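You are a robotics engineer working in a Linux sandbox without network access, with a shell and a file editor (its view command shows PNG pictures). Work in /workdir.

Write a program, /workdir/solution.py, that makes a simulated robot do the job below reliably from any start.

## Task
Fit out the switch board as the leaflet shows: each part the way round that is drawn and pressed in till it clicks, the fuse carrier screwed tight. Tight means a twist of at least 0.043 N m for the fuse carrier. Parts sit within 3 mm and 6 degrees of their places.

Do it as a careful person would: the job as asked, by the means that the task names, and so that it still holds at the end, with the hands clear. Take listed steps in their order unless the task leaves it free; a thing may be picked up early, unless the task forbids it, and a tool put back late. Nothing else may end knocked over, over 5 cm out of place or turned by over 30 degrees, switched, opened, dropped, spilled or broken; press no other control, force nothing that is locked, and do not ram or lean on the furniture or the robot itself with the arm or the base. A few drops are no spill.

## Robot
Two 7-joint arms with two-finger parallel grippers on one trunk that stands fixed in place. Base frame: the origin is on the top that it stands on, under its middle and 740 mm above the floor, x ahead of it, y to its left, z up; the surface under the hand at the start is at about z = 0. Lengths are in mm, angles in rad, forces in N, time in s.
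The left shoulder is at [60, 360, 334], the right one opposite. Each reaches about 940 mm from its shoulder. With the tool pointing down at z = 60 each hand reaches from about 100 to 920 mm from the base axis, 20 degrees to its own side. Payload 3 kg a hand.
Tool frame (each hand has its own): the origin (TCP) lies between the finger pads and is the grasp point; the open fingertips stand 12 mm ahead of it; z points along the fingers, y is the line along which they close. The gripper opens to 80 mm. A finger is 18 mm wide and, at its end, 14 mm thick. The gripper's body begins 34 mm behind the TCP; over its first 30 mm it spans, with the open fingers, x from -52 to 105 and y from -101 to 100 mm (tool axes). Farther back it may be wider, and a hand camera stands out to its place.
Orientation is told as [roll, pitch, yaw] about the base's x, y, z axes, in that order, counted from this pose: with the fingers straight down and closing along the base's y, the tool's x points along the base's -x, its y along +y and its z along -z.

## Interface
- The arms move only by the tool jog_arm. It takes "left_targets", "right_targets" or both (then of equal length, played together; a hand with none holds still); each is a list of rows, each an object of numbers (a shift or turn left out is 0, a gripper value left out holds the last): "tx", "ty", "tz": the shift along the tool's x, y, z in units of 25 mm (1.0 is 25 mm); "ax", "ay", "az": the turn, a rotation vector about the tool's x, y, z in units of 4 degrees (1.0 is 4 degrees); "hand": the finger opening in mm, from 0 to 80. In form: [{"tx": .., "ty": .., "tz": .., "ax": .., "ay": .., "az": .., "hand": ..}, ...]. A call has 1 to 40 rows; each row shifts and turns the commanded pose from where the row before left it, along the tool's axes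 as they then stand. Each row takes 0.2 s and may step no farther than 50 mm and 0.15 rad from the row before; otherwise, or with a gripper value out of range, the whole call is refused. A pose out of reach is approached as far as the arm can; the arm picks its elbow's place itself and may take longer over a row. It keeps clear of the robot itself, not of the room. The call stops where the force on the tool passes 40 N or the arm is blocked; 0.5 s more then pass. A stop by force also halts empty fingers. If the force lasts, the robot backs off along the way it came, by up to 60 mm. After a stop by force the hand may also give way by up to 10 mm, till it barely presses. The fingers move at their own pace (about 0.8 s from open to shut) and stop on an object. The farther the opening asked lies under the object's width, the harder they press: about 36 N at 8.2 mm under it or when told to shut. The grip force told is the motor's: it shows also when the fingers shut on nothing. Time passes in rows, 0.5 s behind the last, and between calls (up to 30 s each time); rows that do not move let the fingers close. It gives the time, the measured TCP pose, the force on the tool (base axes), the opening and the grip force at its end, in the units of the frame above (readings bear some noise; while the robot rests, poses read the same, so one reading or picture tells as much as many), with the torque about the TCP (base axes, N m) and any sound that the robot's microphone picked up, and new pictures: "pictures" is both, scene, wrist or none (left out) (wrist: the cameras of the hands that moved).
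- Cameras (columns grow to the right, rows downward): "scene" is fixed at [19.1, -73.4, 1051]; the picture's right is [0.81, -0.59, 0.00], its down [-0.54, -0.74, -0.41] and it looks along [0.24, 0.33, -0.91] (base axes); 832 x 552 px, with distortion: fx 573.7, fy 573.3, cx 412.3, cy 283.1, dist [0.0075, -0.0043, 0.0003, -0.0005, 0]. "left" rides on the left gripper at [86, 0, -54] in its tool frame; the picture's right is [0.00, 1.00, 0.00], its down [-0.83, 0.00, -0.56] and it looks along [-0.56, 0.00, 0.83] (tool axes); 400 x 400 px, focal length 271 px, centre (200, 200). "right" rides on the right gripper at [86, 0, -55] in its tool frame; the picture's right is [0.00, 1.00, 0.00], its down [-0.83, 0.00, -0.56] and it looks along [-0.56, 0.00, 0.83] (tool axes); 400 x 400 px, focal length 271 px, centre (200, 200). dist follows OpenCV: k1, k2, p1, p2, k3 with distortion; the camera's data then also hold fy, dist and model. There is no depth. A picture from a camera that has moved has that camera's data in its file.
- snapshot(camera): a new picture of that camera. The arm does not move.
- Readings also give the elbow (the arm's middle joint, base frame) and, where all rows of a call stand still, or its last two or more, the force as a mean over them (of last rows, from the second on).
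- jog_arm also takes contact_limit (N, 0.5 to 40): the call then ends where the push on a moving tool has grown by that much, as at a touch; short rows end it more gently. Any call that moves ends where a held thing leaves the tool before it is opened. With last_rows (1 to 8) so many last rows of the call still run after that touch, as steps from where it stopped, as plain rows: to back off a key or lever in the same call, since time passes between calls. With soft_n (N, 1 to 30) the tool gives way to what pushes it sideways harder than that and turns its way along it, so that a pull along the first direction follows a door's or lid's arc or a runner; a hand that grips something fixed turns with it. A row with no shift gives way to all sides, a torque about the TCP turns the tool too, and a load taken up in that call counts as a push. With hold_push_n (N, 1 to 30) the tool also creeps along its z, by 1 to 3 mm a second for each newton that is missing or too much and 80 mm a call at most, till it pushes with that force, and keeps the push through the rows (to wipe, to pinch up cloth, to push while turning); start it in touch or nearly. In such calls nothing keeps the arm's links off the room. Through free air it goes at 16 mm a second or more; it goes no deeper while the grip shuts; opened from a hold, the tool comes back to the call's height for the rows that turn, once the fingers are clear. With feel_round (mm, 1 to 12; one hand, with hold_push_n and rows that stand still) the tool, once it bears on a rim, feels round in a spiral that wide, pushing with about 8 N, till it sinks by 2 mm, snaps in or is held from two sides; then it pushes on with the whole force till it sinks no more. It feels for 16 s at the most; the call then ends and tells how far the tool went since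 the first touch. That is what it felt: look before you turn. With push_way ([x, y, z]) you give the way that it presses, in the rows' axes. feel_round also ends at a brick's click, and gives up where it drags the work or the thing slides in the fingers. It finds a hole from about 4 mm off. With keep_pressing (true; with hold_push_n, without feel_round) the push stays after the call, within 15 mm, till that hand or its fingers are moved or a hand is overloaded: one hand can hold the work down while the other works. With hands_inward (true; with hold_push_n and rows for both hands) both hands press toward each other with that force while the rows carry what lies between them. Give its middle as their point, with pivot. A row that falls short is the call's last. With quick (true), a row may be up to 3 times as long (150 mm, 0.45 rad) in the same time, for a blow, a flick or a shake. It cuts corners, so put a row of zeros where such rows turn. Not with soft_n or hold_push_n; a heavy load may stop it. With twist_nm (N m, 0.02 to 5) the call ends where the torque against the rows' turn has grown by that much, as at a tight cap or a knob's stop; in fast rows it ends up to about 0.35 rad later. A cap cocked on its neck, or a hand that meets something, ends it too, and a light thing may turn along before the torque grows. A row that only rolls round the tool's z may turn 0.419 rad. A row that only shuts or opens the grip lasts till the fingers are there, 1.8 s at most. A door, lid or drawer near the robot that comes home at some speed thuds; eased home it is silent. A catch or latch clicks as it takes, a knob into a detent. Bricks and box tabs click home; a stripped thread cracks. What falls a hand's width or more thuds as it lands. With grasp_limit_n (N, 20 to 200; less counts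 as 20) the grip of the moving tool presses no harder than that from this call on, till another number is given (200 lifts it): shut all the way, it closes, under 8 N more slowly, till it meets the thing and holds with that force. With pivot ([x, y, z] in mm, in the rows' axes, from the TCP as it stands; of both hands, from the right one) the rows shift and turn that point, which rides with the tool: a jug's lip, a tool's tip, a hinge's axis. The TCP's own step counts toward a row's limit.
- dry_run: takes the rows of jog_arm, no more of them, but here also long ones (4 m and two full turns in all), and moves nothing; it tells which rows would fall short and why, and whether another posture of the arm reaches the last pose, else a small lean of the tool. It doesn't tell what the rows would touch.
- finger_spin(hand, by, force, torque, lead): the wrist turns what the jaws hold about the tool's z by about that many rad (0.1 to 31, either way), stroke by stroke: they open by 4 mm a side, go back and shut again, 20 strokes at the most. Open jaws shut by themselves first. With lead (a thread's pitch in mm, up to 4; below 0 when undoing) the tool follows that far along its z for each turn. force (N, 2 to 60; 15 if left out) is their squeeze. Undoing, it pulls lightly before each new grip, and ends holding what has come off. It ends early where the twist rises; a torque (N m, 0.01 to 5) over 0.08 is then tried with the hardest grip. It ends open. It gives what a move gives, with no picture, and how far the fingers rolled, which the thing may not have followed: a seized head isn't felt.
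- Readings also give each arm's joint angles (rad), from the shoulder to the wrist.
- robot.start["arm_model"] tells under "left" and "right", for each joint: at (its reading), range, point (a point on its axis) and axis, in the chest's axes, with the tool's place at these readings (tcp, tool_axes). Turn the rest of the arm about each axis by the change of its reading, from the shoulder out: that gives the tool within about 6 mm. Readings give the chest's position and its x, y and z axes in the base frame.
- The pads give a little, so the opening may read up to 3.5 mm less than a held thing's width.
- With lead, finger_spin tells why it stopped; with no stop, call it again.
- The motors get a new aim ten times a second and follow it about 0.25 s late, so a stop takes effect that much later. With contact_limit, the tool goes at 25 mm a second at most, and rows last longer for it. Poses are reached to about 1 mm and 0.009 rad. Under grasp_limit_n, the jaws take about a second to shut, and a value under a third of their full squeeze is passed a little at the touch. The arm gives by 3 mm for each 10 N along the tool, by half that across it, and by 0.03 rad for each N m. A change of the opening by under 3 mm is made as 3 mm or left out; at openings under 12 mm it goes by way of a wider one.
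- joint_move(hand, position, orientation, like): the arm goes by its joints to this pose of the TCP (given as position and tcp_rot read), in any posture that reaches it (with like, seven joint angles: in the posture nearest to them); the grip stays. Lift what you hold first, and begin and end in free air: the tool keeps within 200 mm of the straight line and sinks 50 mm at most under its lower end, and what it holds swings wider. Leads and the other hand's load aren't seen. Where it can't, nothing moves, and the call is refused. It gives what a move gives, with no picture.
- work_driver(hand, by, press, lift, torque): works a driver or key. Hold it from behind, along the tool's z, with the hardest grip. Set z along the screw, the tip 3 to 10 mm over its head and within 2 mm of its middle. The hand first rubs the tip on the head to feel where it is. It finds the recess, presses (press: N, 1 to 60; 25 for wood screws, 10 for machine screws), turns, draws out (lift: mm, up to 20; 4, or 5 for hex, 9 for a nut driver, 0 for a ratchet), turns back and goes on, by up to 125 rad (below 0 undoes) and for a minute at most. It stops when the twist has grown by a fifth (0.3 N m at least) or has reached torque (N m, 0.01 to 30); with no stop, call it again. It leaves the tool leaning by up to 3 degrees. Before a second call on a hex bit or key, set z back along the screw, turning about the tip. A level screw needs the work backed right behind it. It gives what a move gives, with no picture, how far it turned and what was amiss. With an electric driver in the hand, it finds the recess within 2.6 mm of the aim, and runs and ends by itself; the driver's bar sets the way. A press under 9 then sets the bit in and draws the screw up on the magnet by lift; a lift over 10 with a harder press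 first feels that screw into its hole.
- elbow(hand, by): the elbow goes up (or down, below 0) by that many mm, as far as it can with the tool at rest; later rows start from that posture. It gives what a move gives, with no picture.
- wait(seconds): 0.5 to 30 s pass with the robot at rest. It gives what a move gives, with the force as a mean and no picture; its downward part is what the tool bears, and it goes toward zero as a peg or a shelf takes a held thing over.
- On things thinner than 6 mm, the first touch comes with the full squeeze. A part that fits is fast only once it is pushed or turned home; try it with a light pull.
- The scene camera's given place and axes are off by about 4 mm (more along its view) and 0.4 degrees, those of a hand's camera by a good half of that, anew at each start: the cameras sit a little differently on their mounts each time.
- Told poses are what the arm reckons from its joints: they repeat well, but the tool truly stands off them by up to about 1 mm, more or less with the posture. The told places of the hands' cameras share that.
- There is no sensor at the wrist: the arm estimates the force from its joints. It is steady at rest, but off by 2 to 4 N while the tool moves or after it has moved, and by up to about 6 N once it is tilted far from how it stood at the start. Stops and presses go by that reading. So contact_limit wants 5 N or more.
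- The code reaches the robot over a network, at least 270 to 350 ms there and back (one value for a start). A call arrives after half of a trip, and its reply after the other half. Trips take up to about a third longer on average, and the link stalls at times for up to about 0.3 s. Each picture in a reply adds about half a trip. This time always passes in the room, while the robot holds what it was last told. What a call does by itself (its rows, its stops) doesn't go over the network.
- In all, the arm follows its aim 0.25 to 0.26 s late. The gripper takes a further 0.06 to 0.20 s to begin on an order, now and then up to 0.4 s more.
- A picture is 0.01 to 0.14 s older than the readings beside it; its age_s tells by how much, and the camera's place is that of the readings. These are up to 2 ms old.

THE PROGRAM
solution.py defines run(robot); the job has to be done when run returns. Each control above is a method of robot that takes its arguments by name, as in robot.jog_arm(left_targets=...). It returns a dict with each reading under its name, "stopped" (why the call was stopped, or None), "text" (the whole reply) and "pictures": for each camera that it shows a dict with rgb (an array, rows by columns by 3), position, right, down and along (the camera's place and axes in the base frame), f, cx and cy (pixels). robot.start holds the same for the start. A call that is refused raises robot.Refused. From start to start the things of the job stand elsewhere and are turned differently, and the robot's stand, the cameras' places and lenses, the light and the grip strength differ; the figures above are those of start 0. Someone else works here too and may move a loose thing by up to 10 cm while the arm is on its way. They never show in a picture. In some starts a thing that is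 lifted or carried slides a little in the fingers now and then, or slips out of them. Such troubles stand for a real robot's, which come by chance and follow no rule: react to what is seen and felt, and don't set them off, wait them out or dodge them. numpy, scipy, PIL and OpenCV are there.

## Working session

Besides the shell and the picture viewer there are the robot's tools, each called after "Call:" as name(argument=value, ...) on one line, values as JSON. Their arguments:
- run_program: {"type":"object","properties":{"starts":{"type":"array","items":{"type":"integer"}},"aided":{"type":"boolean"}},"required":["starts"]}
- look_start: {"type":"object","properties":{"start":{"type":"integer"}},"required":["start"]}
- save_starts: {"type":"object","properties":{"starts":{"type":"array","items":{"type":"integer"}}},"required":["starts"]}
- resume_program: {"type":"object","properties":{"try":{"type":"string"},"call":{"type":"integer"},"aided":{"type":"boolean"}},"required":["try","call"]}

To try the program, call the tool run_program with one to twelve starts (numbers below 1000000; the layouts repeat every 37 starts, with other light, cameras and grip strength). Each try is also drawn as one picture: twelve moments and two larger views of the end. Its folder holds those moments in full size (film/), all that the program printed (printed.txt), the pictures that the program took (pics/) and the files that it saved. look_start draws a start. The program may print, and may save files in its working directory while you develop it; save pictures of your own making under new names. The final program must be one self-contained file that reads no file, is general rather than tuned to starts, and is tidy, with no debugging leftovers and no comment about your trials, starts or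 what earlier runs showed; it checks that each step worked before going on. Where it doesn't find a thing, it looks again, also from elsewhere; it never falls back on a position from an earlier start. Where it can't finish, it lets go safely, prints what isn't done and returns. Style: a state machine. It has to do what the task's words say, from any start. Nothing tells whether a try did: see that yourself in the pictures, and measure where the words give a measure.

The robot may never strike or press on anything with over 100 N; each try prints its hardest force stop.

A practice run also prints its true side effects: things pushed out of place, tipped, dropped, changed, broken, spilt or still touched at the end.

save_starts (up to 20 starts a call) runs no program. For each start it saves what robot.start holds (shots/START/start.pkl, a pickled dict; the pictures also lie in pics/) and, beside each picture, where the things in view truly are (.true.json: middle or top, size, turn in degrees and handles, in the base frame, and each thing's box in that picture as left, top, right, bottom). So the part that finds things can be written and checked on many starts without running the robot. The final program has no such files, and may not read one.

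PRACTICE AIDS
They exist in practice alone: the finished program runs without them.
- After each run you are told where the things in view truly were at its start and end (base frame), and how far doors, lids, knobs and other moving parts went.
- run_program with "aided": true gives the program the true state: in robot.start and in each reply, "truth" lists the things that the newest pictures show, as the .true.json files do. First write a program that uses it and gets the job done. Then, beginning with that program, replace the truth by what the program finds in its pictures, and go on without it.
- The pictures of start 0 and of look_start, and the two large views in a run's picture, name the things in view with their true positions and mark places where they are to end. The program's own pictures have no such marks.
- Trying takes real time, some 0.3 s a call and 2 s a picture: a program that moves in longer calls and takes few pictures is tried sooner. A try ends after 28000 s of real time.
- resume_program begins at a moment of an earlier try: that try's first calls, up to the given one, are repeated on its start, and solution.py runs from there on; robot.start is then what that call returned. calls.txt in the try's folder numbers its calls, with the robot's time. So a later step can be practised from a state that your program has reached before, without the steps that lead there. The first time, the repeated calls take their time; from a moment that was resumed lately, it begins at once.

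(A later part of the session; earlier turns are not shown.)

```bash
cd /workdir && ls -la . src dev runs | head -100
```

```text
.:
total 76
drwxr-xr-x  9 agent agent  4096 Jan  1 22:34 .
drwxr-xr-x 22 root  root   4096 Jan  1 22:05 ..
drwxr-xr-x  2 agent agent  4096 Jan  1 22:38 dev
drwxr-xr-x  2 agent agent  4096 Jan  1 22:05 pics
drwxr-xr-x 14 agent agent  4096 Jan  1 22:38 runs
drwxr-xr-x 27 agent agent  4096 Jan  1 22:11 shots
-rw-r--r--  1 agent agent 29836 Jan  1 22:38 solution.py
drwxr-xr-x  2 agent agent  4096 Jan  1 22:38 src
drwxr-xr-x  3 agent agent  4096 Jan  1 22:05 start0
drwxr-xr-x  2 agent agent  4096 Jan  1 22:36 tmp

dev:
total 56
drwxr-xr-x 2 agent agent 4096 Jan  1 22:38 .
drwxr-xr-x 9 agent agent 4096 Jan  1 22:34 ..
-rw-r--r-- 1 agent agent 3831 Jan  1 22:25 base.py
-rw-r--r-- 1 agent agent 5331 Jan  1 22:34 geo.py
-rw-r--r-- 1 agent agent  898 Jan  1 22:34 geo2.py
-rw-r--r-- 1 agent agent 3402 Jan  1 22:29 kin.py
-rw-r--r-- 1 agent agent  182 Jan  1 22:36 lib.py
-rw-r--r-- 1 agent agent  774 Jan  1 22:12 t1.py
-rw-r--r-- 1 agent agent 1916 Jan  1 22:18 t2.py
-rw-r--r-- 1 agent agent 1060 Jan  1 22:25 t3.py
-rw-r--r-- 1 agent agent 1026 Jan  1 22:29 t4.py
-rw-r--r-- 1 agent agent 2004 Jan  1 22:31 t5.py
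-rw-r--r-- 1 agent agent 2212 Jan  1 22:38 t6.py

runs:
total 56
drwxr-xr-x 14 agent agent 4096 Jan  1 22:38 .
drwxr-xr-x  9 agent agent 4096 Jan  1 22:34 ..
drwxr-xr-x  3 agent agent 4096 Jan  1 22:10 002_start1
drwxr-xr-x  4 agent agent 4096 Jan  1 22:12 004_start1
drwxr-xr-x  4 agent agent 4096 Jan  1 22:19 005_start1
drwxr-xr-x  4 agent agent 4096 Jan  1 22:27 006_start1
drwxr-xr-x  4 agent agent 4096 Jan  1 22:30 007_start1
drwxr-xr-x  4 agent agent 4096 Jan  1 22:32 008_start1
drwxr-xr-x  4 agent agent 4096 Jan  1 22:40 009_start0
drwxr-xr-x  4 agent agent 4096 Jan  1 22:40 009_start11
drwxr-xr-x  4 agent agent 4096 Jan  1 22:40 009_start15
drwxr-xr-x  4 agent agent 4096 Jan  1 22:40 009_start2
drwxr-xr-x  4 agent agent 4096 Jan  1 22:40 009_start5
drwxr-xr-x  4 agent agent 4096 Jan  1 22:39 009_start6

src:
total 40
drwxr-xr-x 2 agent agent  4096 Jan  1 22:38 .
drwxr-xr-x 9 agent agent  4096 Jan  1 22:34 ..
-rw-r--r-- 1 agent agent  1610 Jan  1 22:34 00_head.py
-rw-r--r-- 1 agent agent  6533 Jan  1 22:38 10_parts.py
-rw-r--r-- 1 agent agent  7550 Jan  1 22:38 30_arm.py
-rw-r--r-- 1 agent agent 11931 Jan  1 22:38 35_motion.py
```

```bash
cd /workdir && cat src/00_head.py src/10_parts.py src/30_arm.py
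```

```text
"""Fits out the modular switch board with two arms, as its leaflet shows.

Lengths are in mm, angles in rad, poses are 4 x 4 matrices in the base frame.
"""
import itertools

import cv2
import numpy as np
from scipy.spatial import ConvexHull
from scipy.spatial.transform import Rotation

# ----------------------------------------------------------------------------
# Geometry
# ----------------------------------------------------------------------------

X, Y, Z = np.eye(3)
DEG = np.pi / 180


def shift(x=0.0, y=0.0, z=0.0):
    pose = np.eye(4)
    pose[:3, 3] = x, y, z
    return pose


def turn(axis, angle=1.0):
    pose = np.eye(4)
    pose[:3, :3] = Rotation.from_rotvec(np.multiply(axis, angle)).as_matrix()
    return pose


def frame(x, y, z, origin=(0, 0, 0)):
    pose = np.eye(4)
    pose[:3] = np.column_stack([x, y, z, origin])
    pose[:3, :3] = Rotation.from_matrix(pose[:3, :3]).as_matrix()
    return pose


inv = np.linalg.inv


def apply(pose, points):
    return np.asarray(points, float) @ pose[:3, :3].T + pose[:3, 3]


def norm(vectors):
    return np.linalg.norm(vectors, axis=-1)


def unit(vectors):
    return vectors / np.maximum(norm(vectors), 1e-9)[..., None]


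def twist(start, end):
    """Shift and rotation vector from one pose to another, in the first one's axes."""
    step = inv(start) @ end
    return np.r_[step[:3, 3], Rotation.from_matrix(step[:3, :3]).as_rotvec()]


def moved(pose, step):
    return pose @ shift(*step[:3]) @ turn(step[3:])


def raised(pose, height):
    return shift(z=height) @ pose


def gap(a, b):
    return norm(a[:3, 3] - b[:3, 3])


# ----------------------------------------------------------------------------
# Shapes of the parts. A part's z points out of the board, its y the way of the
# plate's arrow. The origin lies in the face on which the part comes to rest.
# ----------------------------------------------------------------------------

def prism(outline, z0, z1):
    return np.array([(x, y, z) for z in (z0, z1) for x, y in outline], float)


def block(width, length, z0, z1, x=0.0, y=0.0):
    corners = itertools.product((x - width / 2, x + width / 2), (y - length / 2, y + length / 2))
    return prism(list(corners), z0, z1)


def disc(diameter, z0, z1, x=0.0, y=0.0, sides=16):
    angles = np.arange(sides) * 2 * np.pi / sides
    return prism(np.c_[x + diameter / 2 * np.cos(angles), y + diameter / 2 * np.sin(angles)], z0, z1)


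class Shape:
    """A union of coloured convex solids, with points sampled along its edges."""

    def __init__(self, solids, spacing=2.0):
        self.solids = solids
        self.colours = np.array([colour for _, colour in solids] + ["table"])
        self.corners = np.vstack([points for points, _ in solids])
        self.low, self.high = self.corners.min(0), self.corners.max(0)
        self.middle = (self.low + self.high) / 2
        hulls = [ConvexHull(points) for points, _ in solids]
        planes = [np.unique(hull.equations.round(5) + 0.0, axis=0) for hull in hulls]
        self.first = np.cumsum([0] + [len(p) for p in planes[:-1]])
        self.planes = np.vstack(planes)
        self.edges = self.sample_edges(hulls, spacing)

    def sample_edges(self, hulls, spacing):
        """Rows of point, tangent and the two faces' normals; seams are left out."""
        rows = []
        for hull in hulls:
            for i, j in np.ndindex(hull.neighbors.shape):
                n1, n2 = hull.equations[[i, hull.neighbors[i, j]], :3]
                a, b = hull.points[np.delete(hull.simplices[i], j)]
                if i < hull.neighbors[i, j] and n1 @ n2 < 0.9999 and norm(b - a) > 0.3:
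                    count = max(1, int(norm(b - a) / spacing))
                    rows += [np.r_[a + (b - a) * (k + 0.5) / count, unit(b - a), n1, n2] for k in range(count)]
        rows = np.array(rows).reshape(-1, 4, 3)
        point, _, n1, n2 = rows.transpose(1, 0, 2)
        own = self.colour_at(point - 0.02 * (n1 + n2))
        beside = [self.colour_at(point + 0.02 * way) for way in (n1 - n2, n2 - n1)]
        return rows[(beside[0] != own) & (beside[1] != own)]

    def colour_at(self, points):
        depth = np.maximum.reduceat(points @ self.planes[:, :3].T + self.planes[:, 3], self.first, axis=1)
        return self.colours[np.where(depth.min(1) < 0, depth.argmin(1), -1)]

    def cast(self, eye, rays):
        """How many ray lengths from the eye each ray meets the shape, and the colour there."""
        rate = rays @ self.planes[:, :3].T
        rate[abs(rate) < 1e-9] = 1e-9
        reach = -(self.planes[:, :3] @ eye + self.planes[:, 3]) / rate
        enter = np.maximum.reduceat(np.where(rate < 0, reach, 0), self.first, axis=1)
        leave = np.minimum.reduceat(np.where(rate > 0, reach, np.inf), self.first, axis=1)
        enter[enter >= leave] = np.inf
        nearest = enter.min(1)
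        return nearest, self.colours[np.where(np.isfinite(nearest), enter.argmin(1), -1)]


PITCH, ROW = 23.4, 37.0
FLANGE, FLANGE_LENGTH = 8.0, 46.0
BODY, BODY_LENGTH = 24.0, 40.0
PLATE_SIZE, PLATE_THICK, RIM = (184.0, 160.0), 8.0, 8.0
BOX_HEIGHT, WALL = 50.0, 12.0
PRINT = 0.1


def module(units, colour, *details):
    width = units * PITCH - 3.4
    body = np.vstack([block(width, BODY_LENGTH, 3 - BODY, 0), block(width - 4, BODY_LENGTH, -BODY, 3 - BODY)])
    return Shape([(body, "dark"), (block(units * PITCH - 0.4, FLANGE_LENGTH, 0, FLANGE), colour), *details])


def switch(colour, mark):
    wedge = np.vstack([block(18, 20, FLANGE, FLANGE + 1, y=10), [(-9, 20, FLANGE + 4), (9, 20, FLANGE + 4)]])
    return module(1, colour, (wedge, colour), (block(18, 20, FLANGE, FLANGE + 1, y=-10), colour),
                  (block(13, 7, FLANGE + 1, FLANGE + 1 + PRINT, y=-13), mark))


def dot(diameter, x, y):
    return disc(diameter, FLANGE, FLANGE + PRINT, x, y, sides=12), "dark"


def label(width, length, y, colour):
    return block(width, length, FLANGE, FLANGE + PRINT, y=y), colour


def walls(width, length, thick, z0, z1, colour):
    return ([(block(width, thick, z0, z1, y=s * (length - thick) / 2), colour) for s in (-1, 1)]
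            + [(block(thick, length - 2 * thick, z0, z1, x=s * (width - thick) / 2), colour) for s in (-1, 1)])


def grid_plate():
    width, length = PLATE_SIZE
    slot, rib, z0 = 40.4, 3.0, -PLATE_THICK
    side = width / 2 - 3 * PITCH + rib / 2
    border = length / 2 - ROW - slot / 2
    bars = [block(width, 2 * ROW - slot, z0, 0)]
    for s in (-1, 1):
        bars.append(block(width, border, z0, 0, y=s * (length - border) / 2))
        bars += [block(side, slot, z0, 0, x=e * (width - side) / 2, y=s * ROW) for e in (-1, 1)]
        bars += [block(rib, slot, z0, 0, x=s * k * PITCH, y=s * ROW) for k in (-2, -1, 0, 1)]
    arrow = [prism([(-8, -1), (8, -1), (0, 7)], 0, PRINT), block(7, 6, 0, PRINT, y=-4)]
    rim = walls(width - 2 * WALL - 1, length - 2 * WALL - 1, 4, z0 - RIM, z0, "grey")
    return Shape(rim + [(bar, "grey") for bar in bars] + [(part, "red") for part in arrow], spacing=4.0)


SHAPES = {
    "back box": Shape([(block(*PLATE_SIZE, 0, 6), "wood")] + walls(*PLATE_SIZE, WALL, 6, BOX_HEIGHT, "wood"),
                      spacing=5.0),
    "grid plate": grid_plate(),
    "white switch": switch("white", "red"),
    "red switch": switch("red", "white"),
    "pilot lamp": module(1, "white", (block(13, 28, FLANGE, FLANGE + 2), "green")),
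    "fuse holder": module(1, "dark", dot(6, 0, 0), label(14, 5, -17, "yellow")),
    "charging port": module(1, "blue", label(13, 4, 8, "dark"), label(13, 4, -8, "dark")),
    "socket": module(2, "white", dot(7.5, 0, 11), dot(5.5, -9.5, -11), dot(5.5, 9.5, -11)),
    "fan regulator": module(2, "white", (disc(6, FLANGE, FLANGE + 8), "steel"),
                            *[dot(1.6 + 0.66 * k, 18 * np.cos((215 - 50 * k) * DEG), 18 * np.sin((215 - 50 * k) * DEG))
                              for k in range(6)]),
    "fuse carrier": Shape([(disc(5, -20, -15), "steel"), (disc(5, -4, 0), "steel"), (disc(16, 0, 15), "orange")]),
    "knob": Shape([(disc(27.6, 0, 16), "dark")]),
    "fuse stand": Shape([(block(40, 40, 0, 24), "tan"), (disc(6, 24, 24 + PRINT), "dark")]),
}


# ----------------------------------------------------------------------------
# Kinematics and clearances
# ----------------------------------------------------------------------------

DOWN = frame(-X, Y, -Z)
CAMERA = frame(Y, (-0.8274, 0, -0.5616), (-0.5616, 0, 0.8274), (86, 0, -54.5))
OPEN = 80.0
FINGERTIP = 12.0


def spun(axis, angles):
    """Rotation matrices about one axis, for an array of angles."""
    cross = np.cross(np.eye(3), axis)
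    angles = np.asarray(angles)[..., None, None]
    return np.eye(3) + np.sin(angles) * cross + (1 - np.cos(angles)) * (cross @ cross)


def times(matrices, vectors):
    return (matrices @ np.asarray(vectors)[..., None])[..., 0]


def angle_about(axis, start, end):
    return np.arctan2(np.cross(start, end) @ axis, (start * end).sum(-1) - (start @ axis) * (end @ axis))


def two_turns(outer, inner, start, end):
    """Both pairs of angles about two square axes that take start to end (nan if none)."""
    start, end = np.broadcast_arrays(unit(start), unit(end))
    a, b = (end @ outer)[..., None], (start @ inner)[..., None]
    rest = 1 - a ** 2 - b ** 2
    side = np.sqrt(np.where(rest > -1e-3, np.maximum(rest, 0), np.nan)) * np.cross(outer, inner)
    between = np.stack([a * outer + b * inner + side, a * outer + b * inner - side])
    return angle_about(outer, between, end), angle_about(inner, start, between)


def hand_balls(opening):
    """Balls (x, y, z, radius) that fill the hand, in its tool frame."""
    balls = [(x, y, -43, 9) for x in (-9, 9) for y in np.linspace(-92, 92, 15)]
    balls += [(0, y, -75, 24 if abs(y) > 50 else 32) for y in np.linspace(-80, 80, 7)]
    balls += [(-39, y, z, 15) for y in (-7, 7) for z in (-53, -68)]
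    balls += [(88, 0, -62, 23), (52, 0, -82, 12), (0, 0, -130, 58), (0, 0, -190, 55)]
    for s in (-1, 1):
        balls += [(x, s * (opening / 2 + y), z, 5) for x in (-4.5, 4.5) for y in (5, 9.5) for z in (7, -2)]
        balls += [(0, s * (opening / 2 + 13), -14, 10), (0, s * (opening / 2 + 16), -27, 11)]
    return np.array(balls, float)


def load_balls(shape, pose):
    """Balls that roughly fill a held thing."""
    radius = min((shape.high - shape.low).min() / 2, 10.0)
    spans = [np.linspace(a + radius, b - radius, int((b - a) / 24) + 2) for a, b in zip(shape.low, shape.high)]
    centres = apply(pose, np.unique(list(itertools.product(*spans)), axis=0))
    return np.c_[centres, np.full(len(centres), radius)]


class Kinematics:
    """One seven-joint arm, built from the model that the robot tells."""

    SWINGS = np.r_[0, np.outer([0.04, 0.1, *np.arange(0.2, 3.1, 0.13)], [1, -1]).ravel()]

    def __init__(self, model, chest):
        self.at = np.array(model["at"])
        self.low, self.high = np.array(model["range"]).T
        self.axes = unit(np.array(model["axis"]) @ chest[:3, :3].T)
        self.points = apply(chest, model["point"])
        self.tool = chest @ frame(*model["tool_axes"], model["tcp"])
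        self.shoulder = self.points[0]
        shoulder, _, upper, elbow, wrist = self.points[:5]
        forearm = self.axes[4] * np.sign(self.axes[4] @ (elbow - wrist))
        balls = [(0, shoulder + s * 65 * self.axes[1], 66) for s in (-1, 1)]
        balls += [(1, shoulder + k * (upper - shoulder), 62) for k in (0.3, 0.55, 0.8)]
        balls += [(2, elbow + s * 50 * self.axes[3], 62) for s in (-1, 1)]
        balls += [(4, wrist + k * forearm, 58) for k in (360, 290, 220, 0)]
        balls += [(4, wrist + k * forearm + 70 * self.axes[5], 52) for k in (160, 80, 0)]
        self.ball_link, self.ball_centre, self.ball_radius = (np.array(column) for column in zip(*balls))

    def links(self, joints):
        """How each link has moved from the model's posture, for rows of joint angles."""
        moves = np.tile(np.eye(4), (len(joints), 7, 1, 1))
        for j in range(7):
            moves[:, j, :3, :3] = spun(self.axes[j], joints[:, j] - self.at[j])
            moves[:, j, :3, 3] = self.points[j] - moves[:, j, :3, :3] @ self.points[j]
            if j:
                moves[:, j] = moves[:, j - 1] @ moves[:, j]
        return moves

    def tool_poses(self, joints):
        return self.links(joints)[:, 6] @ self.tool

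    def balls(self, joints):
        moves = self.links(joints)[:, self.ball_link]
        return times(moves[..., :3, :3], self.ball_centre) + moves[..., :3, 3]

    def postures(self, poses):
        """Postures that reach each pose, sampled along the last joint; nan where there is none."""
        axes, shoulder, elbow, wrist = self.axes, self.shoulder, self.points[3], self.points[4]
        whole = poses @ inv(self.tool)
        outward = poses[:, :3, 3] - shoulder
        level = whole[:, :3, :3].transpose(0, 2, 1) @ np.cross(Z, outward)[..., None]
        d7 = self.SWINGS - angle_about(axes[6], axes[5], level[..., 0])[:, None]
        back = spun(axes[6], -d7)
        rotation = whole[:, None, :3, :3] @ back
        carried = times(back, wrist - self.points[6]) + self.points[6]
        stretch = times(whole[:, None, :3, :3], carried) + whole[:, None, :3, 3] - shoulder
        a, b = wrist - elbow, shoulder - elbow
        cosine = (a @ a + b @ b - (stretch ** 2).sum(-1)) / (2 * norm(a) * norm(b))
        folded = angle_about(axes[3], a, b)
        d4 = folded - np.arccos(np.where(abs(cosine) <= 1, cosine, np.nan))
        bend = spun(axes[3], d4)
        seen = times(bend.swapaxes(-1, -2), b) - a
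        d5, d6 = two_turns(axes[4], axes[5], times(rotation.swapaxes(-1, -2), -stretch), seen)
        upper = rotation @ (bend @ spun(axes[4], d5) @ spun(axes[5], d6)).swapaxes(-1, -2)
        d1, d2 = two_turns(axes[0], axes[1], axes[2], upper @ axes[2])
        left = (spun(axes[0], d1) @ spun(axes[1], d2)).swapaxes(-1, -2) @ upper
        across = unit(np.cross(axes[2], axes[3]))
        d3 = angle_about(axes[2], across, left @ across)
        joints = np.stack(np.broadcast_arrays(d1, d2, d3, d4, d5, d6, d7), -1) + self.at
        middle = (self.low + self.high) / 2
        joints = (joints - middle + np.pi) % (2 * np.pi) - np.pi + middle
        return np.moveaxis(joints, 2, 0).reshape(len(poses), -1, 7)

    def strain(self, joints):
        """How awkward postures are; inf at a joint's end."""
        spare = np.minimum(joints - self.low, self.high - joints)
        cost = 0.35 * abs(joints[..., 2]) + 0.25 * abs(joints[..., 4]) + 1.0 * (joints[..., 5] < 0.1)
        cost += 4 * np.maximum(0.22 - spare, 0).sum(-1) + 2 * np.maximum(0.8 - joints[..., 3], 0)
        return np.where(spare.min(-1) > 0.03, cost, np.inf)

    def follow(self, joints, poses):
        """Where short straight moves to the poses leave the joints; nan if they fall short."""
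        for _ in range(7):
            moves = self.links(joints)
            tool = moves[:, 6] @ self.tool
            error = np.c_[(poses - tool)[:, :3, 3] / 300,
                          Rotation.from_matrix(poses[:, :3, :3] @ tool[:, :3, :3].swapaxes(1, 2)).as_rotvec()]
            axes = times(moves[..., :3, :3], self.axes)
            points = times(moves[..., :3, :3], self.points) + moves[..., :3, 3]
            jacobian = np.concatenate([np.cross(axes, tool[:, None, :3, 3] - points) / 300, axes], 2)
            step = times(jacobian, np.linalg.solve(jacobian.swapaxes(1, 2) @ jacobian + 1e-4 * np.eye(6),
                                                   error[..., None])[..., 0])
            joints = joints + step / np.maximum(1, abs(step).max(1, keepdims=True) / 0.25)
        return np.where(norm(error)[:, None] < 0.004, joints, np.nan)
```

```bash
cd /workdir && cat src/35_motion.py dev/t6.py; cat runs/009_start6/calls.txt | head -20; cat runs/009_start6/printed.txt | head -40
```

```text
class Obstacle:
    """A box with rounded edges."""

    def __init__(self, pose, half, rounding=0.0):
        self.pose, self.half, self.rounding = pose, np.asarray(half, float), rounding

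    @classmethod
    def between(cls, low, high, rounding=0.0):
        return cls(shift(*np.add(low, high) / 2), np.subtract(high, low) / 2, rounding)

    def distance(self, points):
        beyond = abs((points - self.pose[:3, 3]) @ self.pose[:3, :3]) - self.half
        return norm(np.maximum(beyond, 0)) + np.minimum(beyond.max(-1), 0) - self.rounding


def robot_body(shoulders):
    """The camera mast and the arms' feet, with the berth that the robot gives them."""
    parts = [Obstacle.between((0, 0, -50), (0, 0, 20), 58), Obstacle.between((-80, -25, 85), (70, 25, 106), 14),
             Obstacle.between((-130, -20, 100), (15, 20, 1100), 14)]
    for x, y, _ in shoulders:
        parts += [Obstacle.between((x, y, -50), (x, y, 220), 82),
                  Obstacle.between((x - 150, y - 92, -50), (x + 25, y + 92, 25), 10),
                  Obstacle.between((x - 150, y - 70, 0), (x, y + 70, 130), 14)]
    return parts


def clearance(centres, radii, obstacles, floor=0.0):
    """The least free space round each set of balls."""
    free = centres[..., 2] - radii - floor
    low, high = centres.reshape(-1, 3).min(0), centres.reshape(-1, 3).max(0)
    for obstacle in obstacles:
        if obstacle.distance((low + high) / 2) < norm(high - low) / 2 + radii.max() + 40:
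            free = np.minimum(free, obstacle.distance(centres) - radii)
    return free.min(-1)


def ball_clearance(centres, radii, others, other_radii):
    squares = ((centres ** 2).sum(-1)[..., None] + (others ** 2).sum(-1)[..., None, :]
               - 2 * centres @ others.swapaxes(-1, -2))
    return (np.sqrt(np.maximum(squares, 0)) - radii[:, None] - other_radii).min((-1, -2))


def placed(poses, balls):
    return balls[:, :3] @ poses[..., :3, :3].swapaxes(-1, -2) + poses[..., None, :3, 3]


# ----------------------------------------------------------------------------
# Moving a hand
# ----------------------------------------------------------------------------

class Setback(Exception):
    """A step did not work; the state machine looks again and plans anew."""


class Hand:
    """One arm with its gripper and camera."""

    OWN_BALLS = 5

    def __init__(self, name, robot, readings, room):
        self.name, self.robot, self.readings, self.room = name, robot, readings, room
        chest = frame(*readings["chest axes"], readings["chest position"])
        self.arm = Kinematics(robot.start["arm_model"][name], chest)
        self.side = np.sign(self.arm.shoulder[1])
        self.partner = None
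        self.mount = np.eye(4)
        self.load, self.grip = None, None
        self.sounds = ""
        self.parked = self.home(self.side * 55 * DEG, 330, 450)

    def home(self, bearing, radius, height, yaw=0.0):
        pose = shift(*self.arm.shoulder[:2], height) @ turn(Z, bearing) @ shift(radius) @ turn(Z, yaw) @ DOWN
        postures = self.arm.postures(pose[None])[0]
        return postures[self.arm.strain(postures).argmin()]

    def reading(self, key):
        return np.array(self.readings[f"{self.name}_{key}"], float)

    @property
    def pose(self):
        pose = shift(*self.reading("position"))
        pose[:3, :3] = Rotation.from_euler("xyz", self.reading("tcp_rot")).as_matrix()
        return pose @ DOWN

    @property
    def joints(self):
        return self.reading("joint angles")

    @property
    def opening(self):
        return float(self.reading("gripper_width"))

    def balls(self):
        balls = hand_balls(self.opening)
        return balls if self.load is None else np.vstack([balls, load_balls(self.load.shape, self.grip)])

    def call(self, control, **arguments):
        reply = getattr(self.robot, control)(**arguments)
        self.readings.update(reply)
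        self.sounds += " ".join(str(value) for key, value in reply.items() if "sound" in key or "heard" in key)
        return reply

    # Planning

    def body_clearance(self, joints, balls, obstacles, partner_joints):
        """Free space round the arm's links, and between this arm, its own shoulder and the other arm."""
        arm, other, own = self.arm, self.partner.arm, self.OWN_BALLS
        links = arm.balls(joints)
        hand = placed(arm.tool_poses(joints), balls)
        other_hand = np.array([(0, y, -60, 50) for y in (-65, 0, 65)] + [(75, 0, -62, 38), (0, 0, -150, 65), (0, 0, 0, 35)])
        others = np.vstack([other.balls(partner_joints[None])[0],
                            placed(other.tool_poses(partner_joints[None])[0], other_hand)])
        other_radii = np.r_[other.ball_radius, other_hand[:, 3]]
        return np.min([clearance(links[:, own:], arm.ball_radius[own:], obstacles),
                       ball_clearance(hand, balls[:, 3], links[:, :own], arm.ball_radius[:own]) - 8,
                       ball_clearance(np.hstack([links, hand]), np.r_[arm.ball_radius, balls[:, 3]],
                                      others, other_radii) - 8], 0)

    def reach(self, paths, balls, ignore=(), wanted=8.0):
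        """Cost and first posture for each short path of tool poses; inf where it can't be done."""
        paths = np.asarray(paths)
        obstacles = self.room.obstacles(ignore)
        costs, postures = np.full(len(paths), np.inf), np.zeros((len(paths), 7))
        free = clearance(placed(paths, balls), balls[:, 3], obstacles, floor=-wanted).min(1)
        free[(placed(paths, balls)[..., 2] - balls[:, 3]).min((1, 2)) < 0] = -1
        chosen = np.flatnonzero(free > 0)
        if not len(chosen):
            return costs, postures
        every = self.arm.postures(paths[chosen, 0])
        strain = self.arm.strain(every)
        family = (3 * np.arange(4)[:, None] + np.sign(np.round(self.arm.SWINGS / 0.7))).ravel()
        best = np.array([np.where(family == f, strain, np.inf).argmin(1) for f in np.unique(family)]).T
        row, column = np.nonzero(np.isfinite(np.take_along_axis(strain, best, 1)))
        path, first, cost = chosen[row], every[row, best[row, column]], strain[row, best[row, column]]
        joints = first
        for k in range(paths.shape[1]):
            if k and len(path):
                joints = self.arm.follow(joints, paths[path, k])
                cost = np.maximum(cost, self.arm.strain(joints))
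            path, first, joints, cost = (a[np.isfinite(cost)] for a in (path, first, joints, cost))
            if len(path) and k in (0, paths.shape[1] - 1):
                spare = self.body_clearance(joints, balls, obstacles, self.partner.parked)
                cost = cost + np.where(spare > 0, np.maximum(0, 1 - spare / 25) / 2, np.inf)
        cost = cost + 2 * np.maximum(0, 1 - free[path] / wanted)
        for i in np.argsort(-cost):
            costs[path[i]], postures[path[i]] = cost[i], first[i]
        return costs, postures

    def leg_is_free(self, start, end, beside_partner):
        """Whether a straight move in joint space keeps clear, high and near the straight line."""
        share = np.linspace(0, 1, int(abs(end - start).max() / 0.08) + 3)[:, None]
        joints = start + (end - start) * share
        poses, balls, obstacles = self.arm.tool_poses(joints), self.balls(), self.room.obstacles()
        centres, places = placed(poses, balls), poses[:, :3, 3]
        lowest = (centres[..., 2] - balls[:, 3]).min(1)
        free = np.minimum(clearance(centres, balls[:, 3], obstacles), self.body_clearance(
            joints, balls, obstacles, self.partner.joints if not beside_partner else self.partner.joints))
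        from_ends = np.minimum(share, 1 - share)[:, 0] * abs(end - start).max()
        needed = np.minimum(min(free[0], free[-1], 4.0) - 3 + 30 * from_ends, 12)
        line = places[0] + (places[-1] - places[0]) * share
        return ((free >= needed).all() and lowest.min() > min(lowest[0], lowest[-1], 75) - 8
                and norm(places - line).max() < 150 and places[:, 2].min() > min(places[0, 2], places[-1, 2]) - 35)

    def waypoints(self, joints):
        """Postures above and outside this one, by which a way may lead."""
        pose = self.arm.tool_poses(joints[None])[0]
        outward = pose[:3, 3] - self.arm.shoulder
        bearing = np.arctan2(outward[1], outward[0])
        level = shift(*(np.clip(norm(outward[:2]), 380, 520) * unit(outward[:2]) - outward[:2]))
        poses = np.array([raised(pose, 70), raised(pose, 160), raised(level @ pose, 40), raised(level @ pose, 180)])
        every = self.arm.postures(poses)
        cost = self.arm.strain(every) + np.nan_to_num(norm(every - joints))
        points = [q[c.argmin()] for q, c in zip(every, cost) if np.isfinite(c.min())]
        for height in (190, 320):
            points.append(np.r_[self.home(bearing, 420, height)[:6], np.clip(joints[6], self.arm.low[6] + 0.2, self.arm.high[6] - 0.2)])
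        return points

    def route(self, goal, beside_partner=False):
        start = self.joints
        if self.leg_is_free(start, goal, beside_partner):
            return [goal]
        nodes = [start, goal, self.parked, (start + goal) / 2, self.home(0, 400, 380),
                 *self.waypoints(start), *self.waypoints(goal)]
        trails, done = [(0.0, [0])], set()
        while trails:
            trails.sort(key=lambda trail: -trail[0] - abs(nodes[trail[1][-1]] - goal).max())
            length, trail = trails.pop()
            last = trail[-1]
            if last in done or (last and not self.leg_is_free(nodes[trail[-2]], nodes[last], beside_partner)):
                continue
            if last == 1:
                return [nodes[i] for i in trail[1:]]
            done.add(last)
            trails += [(length + 0.4 + abs(node - nodes[last]).max(), trail + [i])
                       for i, node in enumerate(nodes) if i not in done]
        raise Setback(f"the {self.name} arm has no free way")

    # Moving

    def travel(self, goal, pose=None, beside_partner=False):
        """Goes through free air to a posture, whose tool pose may be given exactly."""
        if abs(goal - self.joints).max() < 0.01 and pose is None:
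            return
        for joints in self.route(goal, beside_partner):
            aim = pose if joints is goal and pose is not None else self.arm.tool_poses(joints[None])[0]
            angles = Rotation.from_matrix((aim @ DOWN)[:3, :3]).as_euler("xyz")
            try:
                reply = self.call("joint_move", hand=self.name, position=aim[:3, 3].tolist(),
                                  orientation=angles.tolist(), like=joints.tolist())
            except self.robot.Refused as refusal:
                raise Setback(f"the {self.name} arm refused a move: {refusal}")
            if reply["stopped"]:
                raise Setback(f"the {self.name} arm was stopped: {reply['stopped']}")

    def park(self):
        self.travel(self.parked)

    def rows(self, goal, stride):
        step = twist(self.pose, goal)
        count = int(max(norm(step[:3]) / stride, norm(step[3:]) / 0.1)) + 1
        shifts = Rotation.from_rotvec(-np.outer(np.arange(count), step[3:]) / count).apply(step[:3] / count)
        return [dict(zip(("tx", "ty", "tz", "ax", "ay", "az"), np.r_[s / 25, step[3:] / count / (4 * DEG)].tolist()))
                for s in shifts]

    def jog(self, rows, **options):
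        return self.call("jog_arm", **{f"{self.name}_targets": rows}, **options)

    def slide(self, goal, stride=20.0, **options):
        """A short straight move; tells whether it ran to its end."""
        reply = self.jog(self.rows(goal, stride), **options)
        return not reply["stopped"] and gap(self.pose, goal) < 4

    def set_fingers(self, opening, **options):
        self.jog([{"hand": float(opening)}], **options)

    def look(self):
        return View(self, self.robot.snapshot(camera=self.name)["pictures"][self.name])


class Room:
    def __init__(s): s.fixed = robot_body([(60, 360, 334), (60, -360, 334)]) + [Obstacle(shift(490, 0, 0) @ turn(Y, -54 * DEG) @ shift(165, 0, -60), (165, 1500, 60)), Obstacle.between((0, -500, 0), (700, 900, 60))]
    def obstacles(s, ignore=()): return s.fixed
def run(robot):
    np.set_printoptions(suppress=True, linewidth=200, precision=2)
    rd = dict(robot.start); room = Room(); L, R = Hand('left', robot, rd, room), Hand('right', robot, rd, room); L.partner, R.partner = R, L
    log = []; truth = {}
    def snap(h, tag):
        r = robot.snapshot(camera=h.name); log.append(dict(hand=h.name, tag=tag, pic=r['pictures'][h.name], pose=h.pose, opening=h.opening, truth=r.get('truth')))
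        for t in r.get('truth', []): truth[(t['name'], tuple(t['centre']))] = t
    def go(h, poses, tag):
        c, q = h.reach(np.array(poses)[:, None], h.balls())
        if not np.isfinite(c.min()): return False
        try: h.travel(q[c.argmin()], poses[c.argmin()])
        except Setback as e: print(tag, e); return False
        snap(h, tag); return True
    for h in (L, R):
        try: h.park()
        except Setback as e: print(e)
    for h, ys in ((R, (-230, 0)), (L, (230, 460, 690))):
        for y in ys: go(h, [shift(360, y, 245) @ DOWN], 'survey')
        for y in ys[::-1]: go(h, [shift(370, y + 40, 245) @ turn(Z, np.pi) @ DOWN], 'survey')
        h.park()
    T = list(truth.values())
    for h in (L, R):
        for t in T:
            c = np.array(t['centre']); n = t['name']
            if n in ('drive', 'leaflet', 'key cap', 'key chart', 'power module'): continue
            big = n in ('wooden back box', 'grid plate')
            mine = (c[1] > 150 and norm(c[:2] - [60, 360]) > 280) or c[1] > 420 or (big and c[1] > 0)
            if mine != (h is L): continue
            az = np.arctan2(*(c[:2] - h.arm.shoulder[:2])[::-1])
            for k in ((-1.5, 0, 1.5) if big else (np.random.uniform(-1.5, 1.5),)):
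                go(h, [shift(c[0], c[1], z) @ turn(Z, az + k + d) @ DOWN @ shift(15) for z in ((160, 175) if big else (85, 100)) for d in (0, .3, -.3)], n)
        h.park()
    pickle.dump(log, open('log.pkl', 'wb')); print(len(log), rd['clock'])
import pickle
1 2.9 s joint_move
2 5.9 s joint_move
3 8.1 s joint_move
4 12.0 s joint_move
5 12.3 s snapshot
6 14.3 s joint_move
7 14.6 s snapshot
8 20.0 s joint_move
9 20.3 s snapshot
10 22.3 s joint_move
11 22.6 s snapshot
12 27.0 s joint_move
the right arm was stopped: stopped (right hand): the force on the tool passed its limit at 83 N (the readings are from after the stop); the commanded pose is now the measured one
Traceback (most recent call last):
  File "solution.py", line 610, in run
    h.park()
    ~~~~~~^^
  File "solution.py", line 564, in park
    self.travel(self.parked)
    ~~~~~~~~~~~^^^^^^^^^^^^^
  File "solution.py", line 561, in travel
    raise Setback(f"the {self.name} arm was stopped: {reply['stopped']}")
<run_path>.Setback: the right arm was stopped: stopped (right hand): the force on the tool passed its limit at 40 N (the readings are from after the stop); the commanded pose is now the measured one
```

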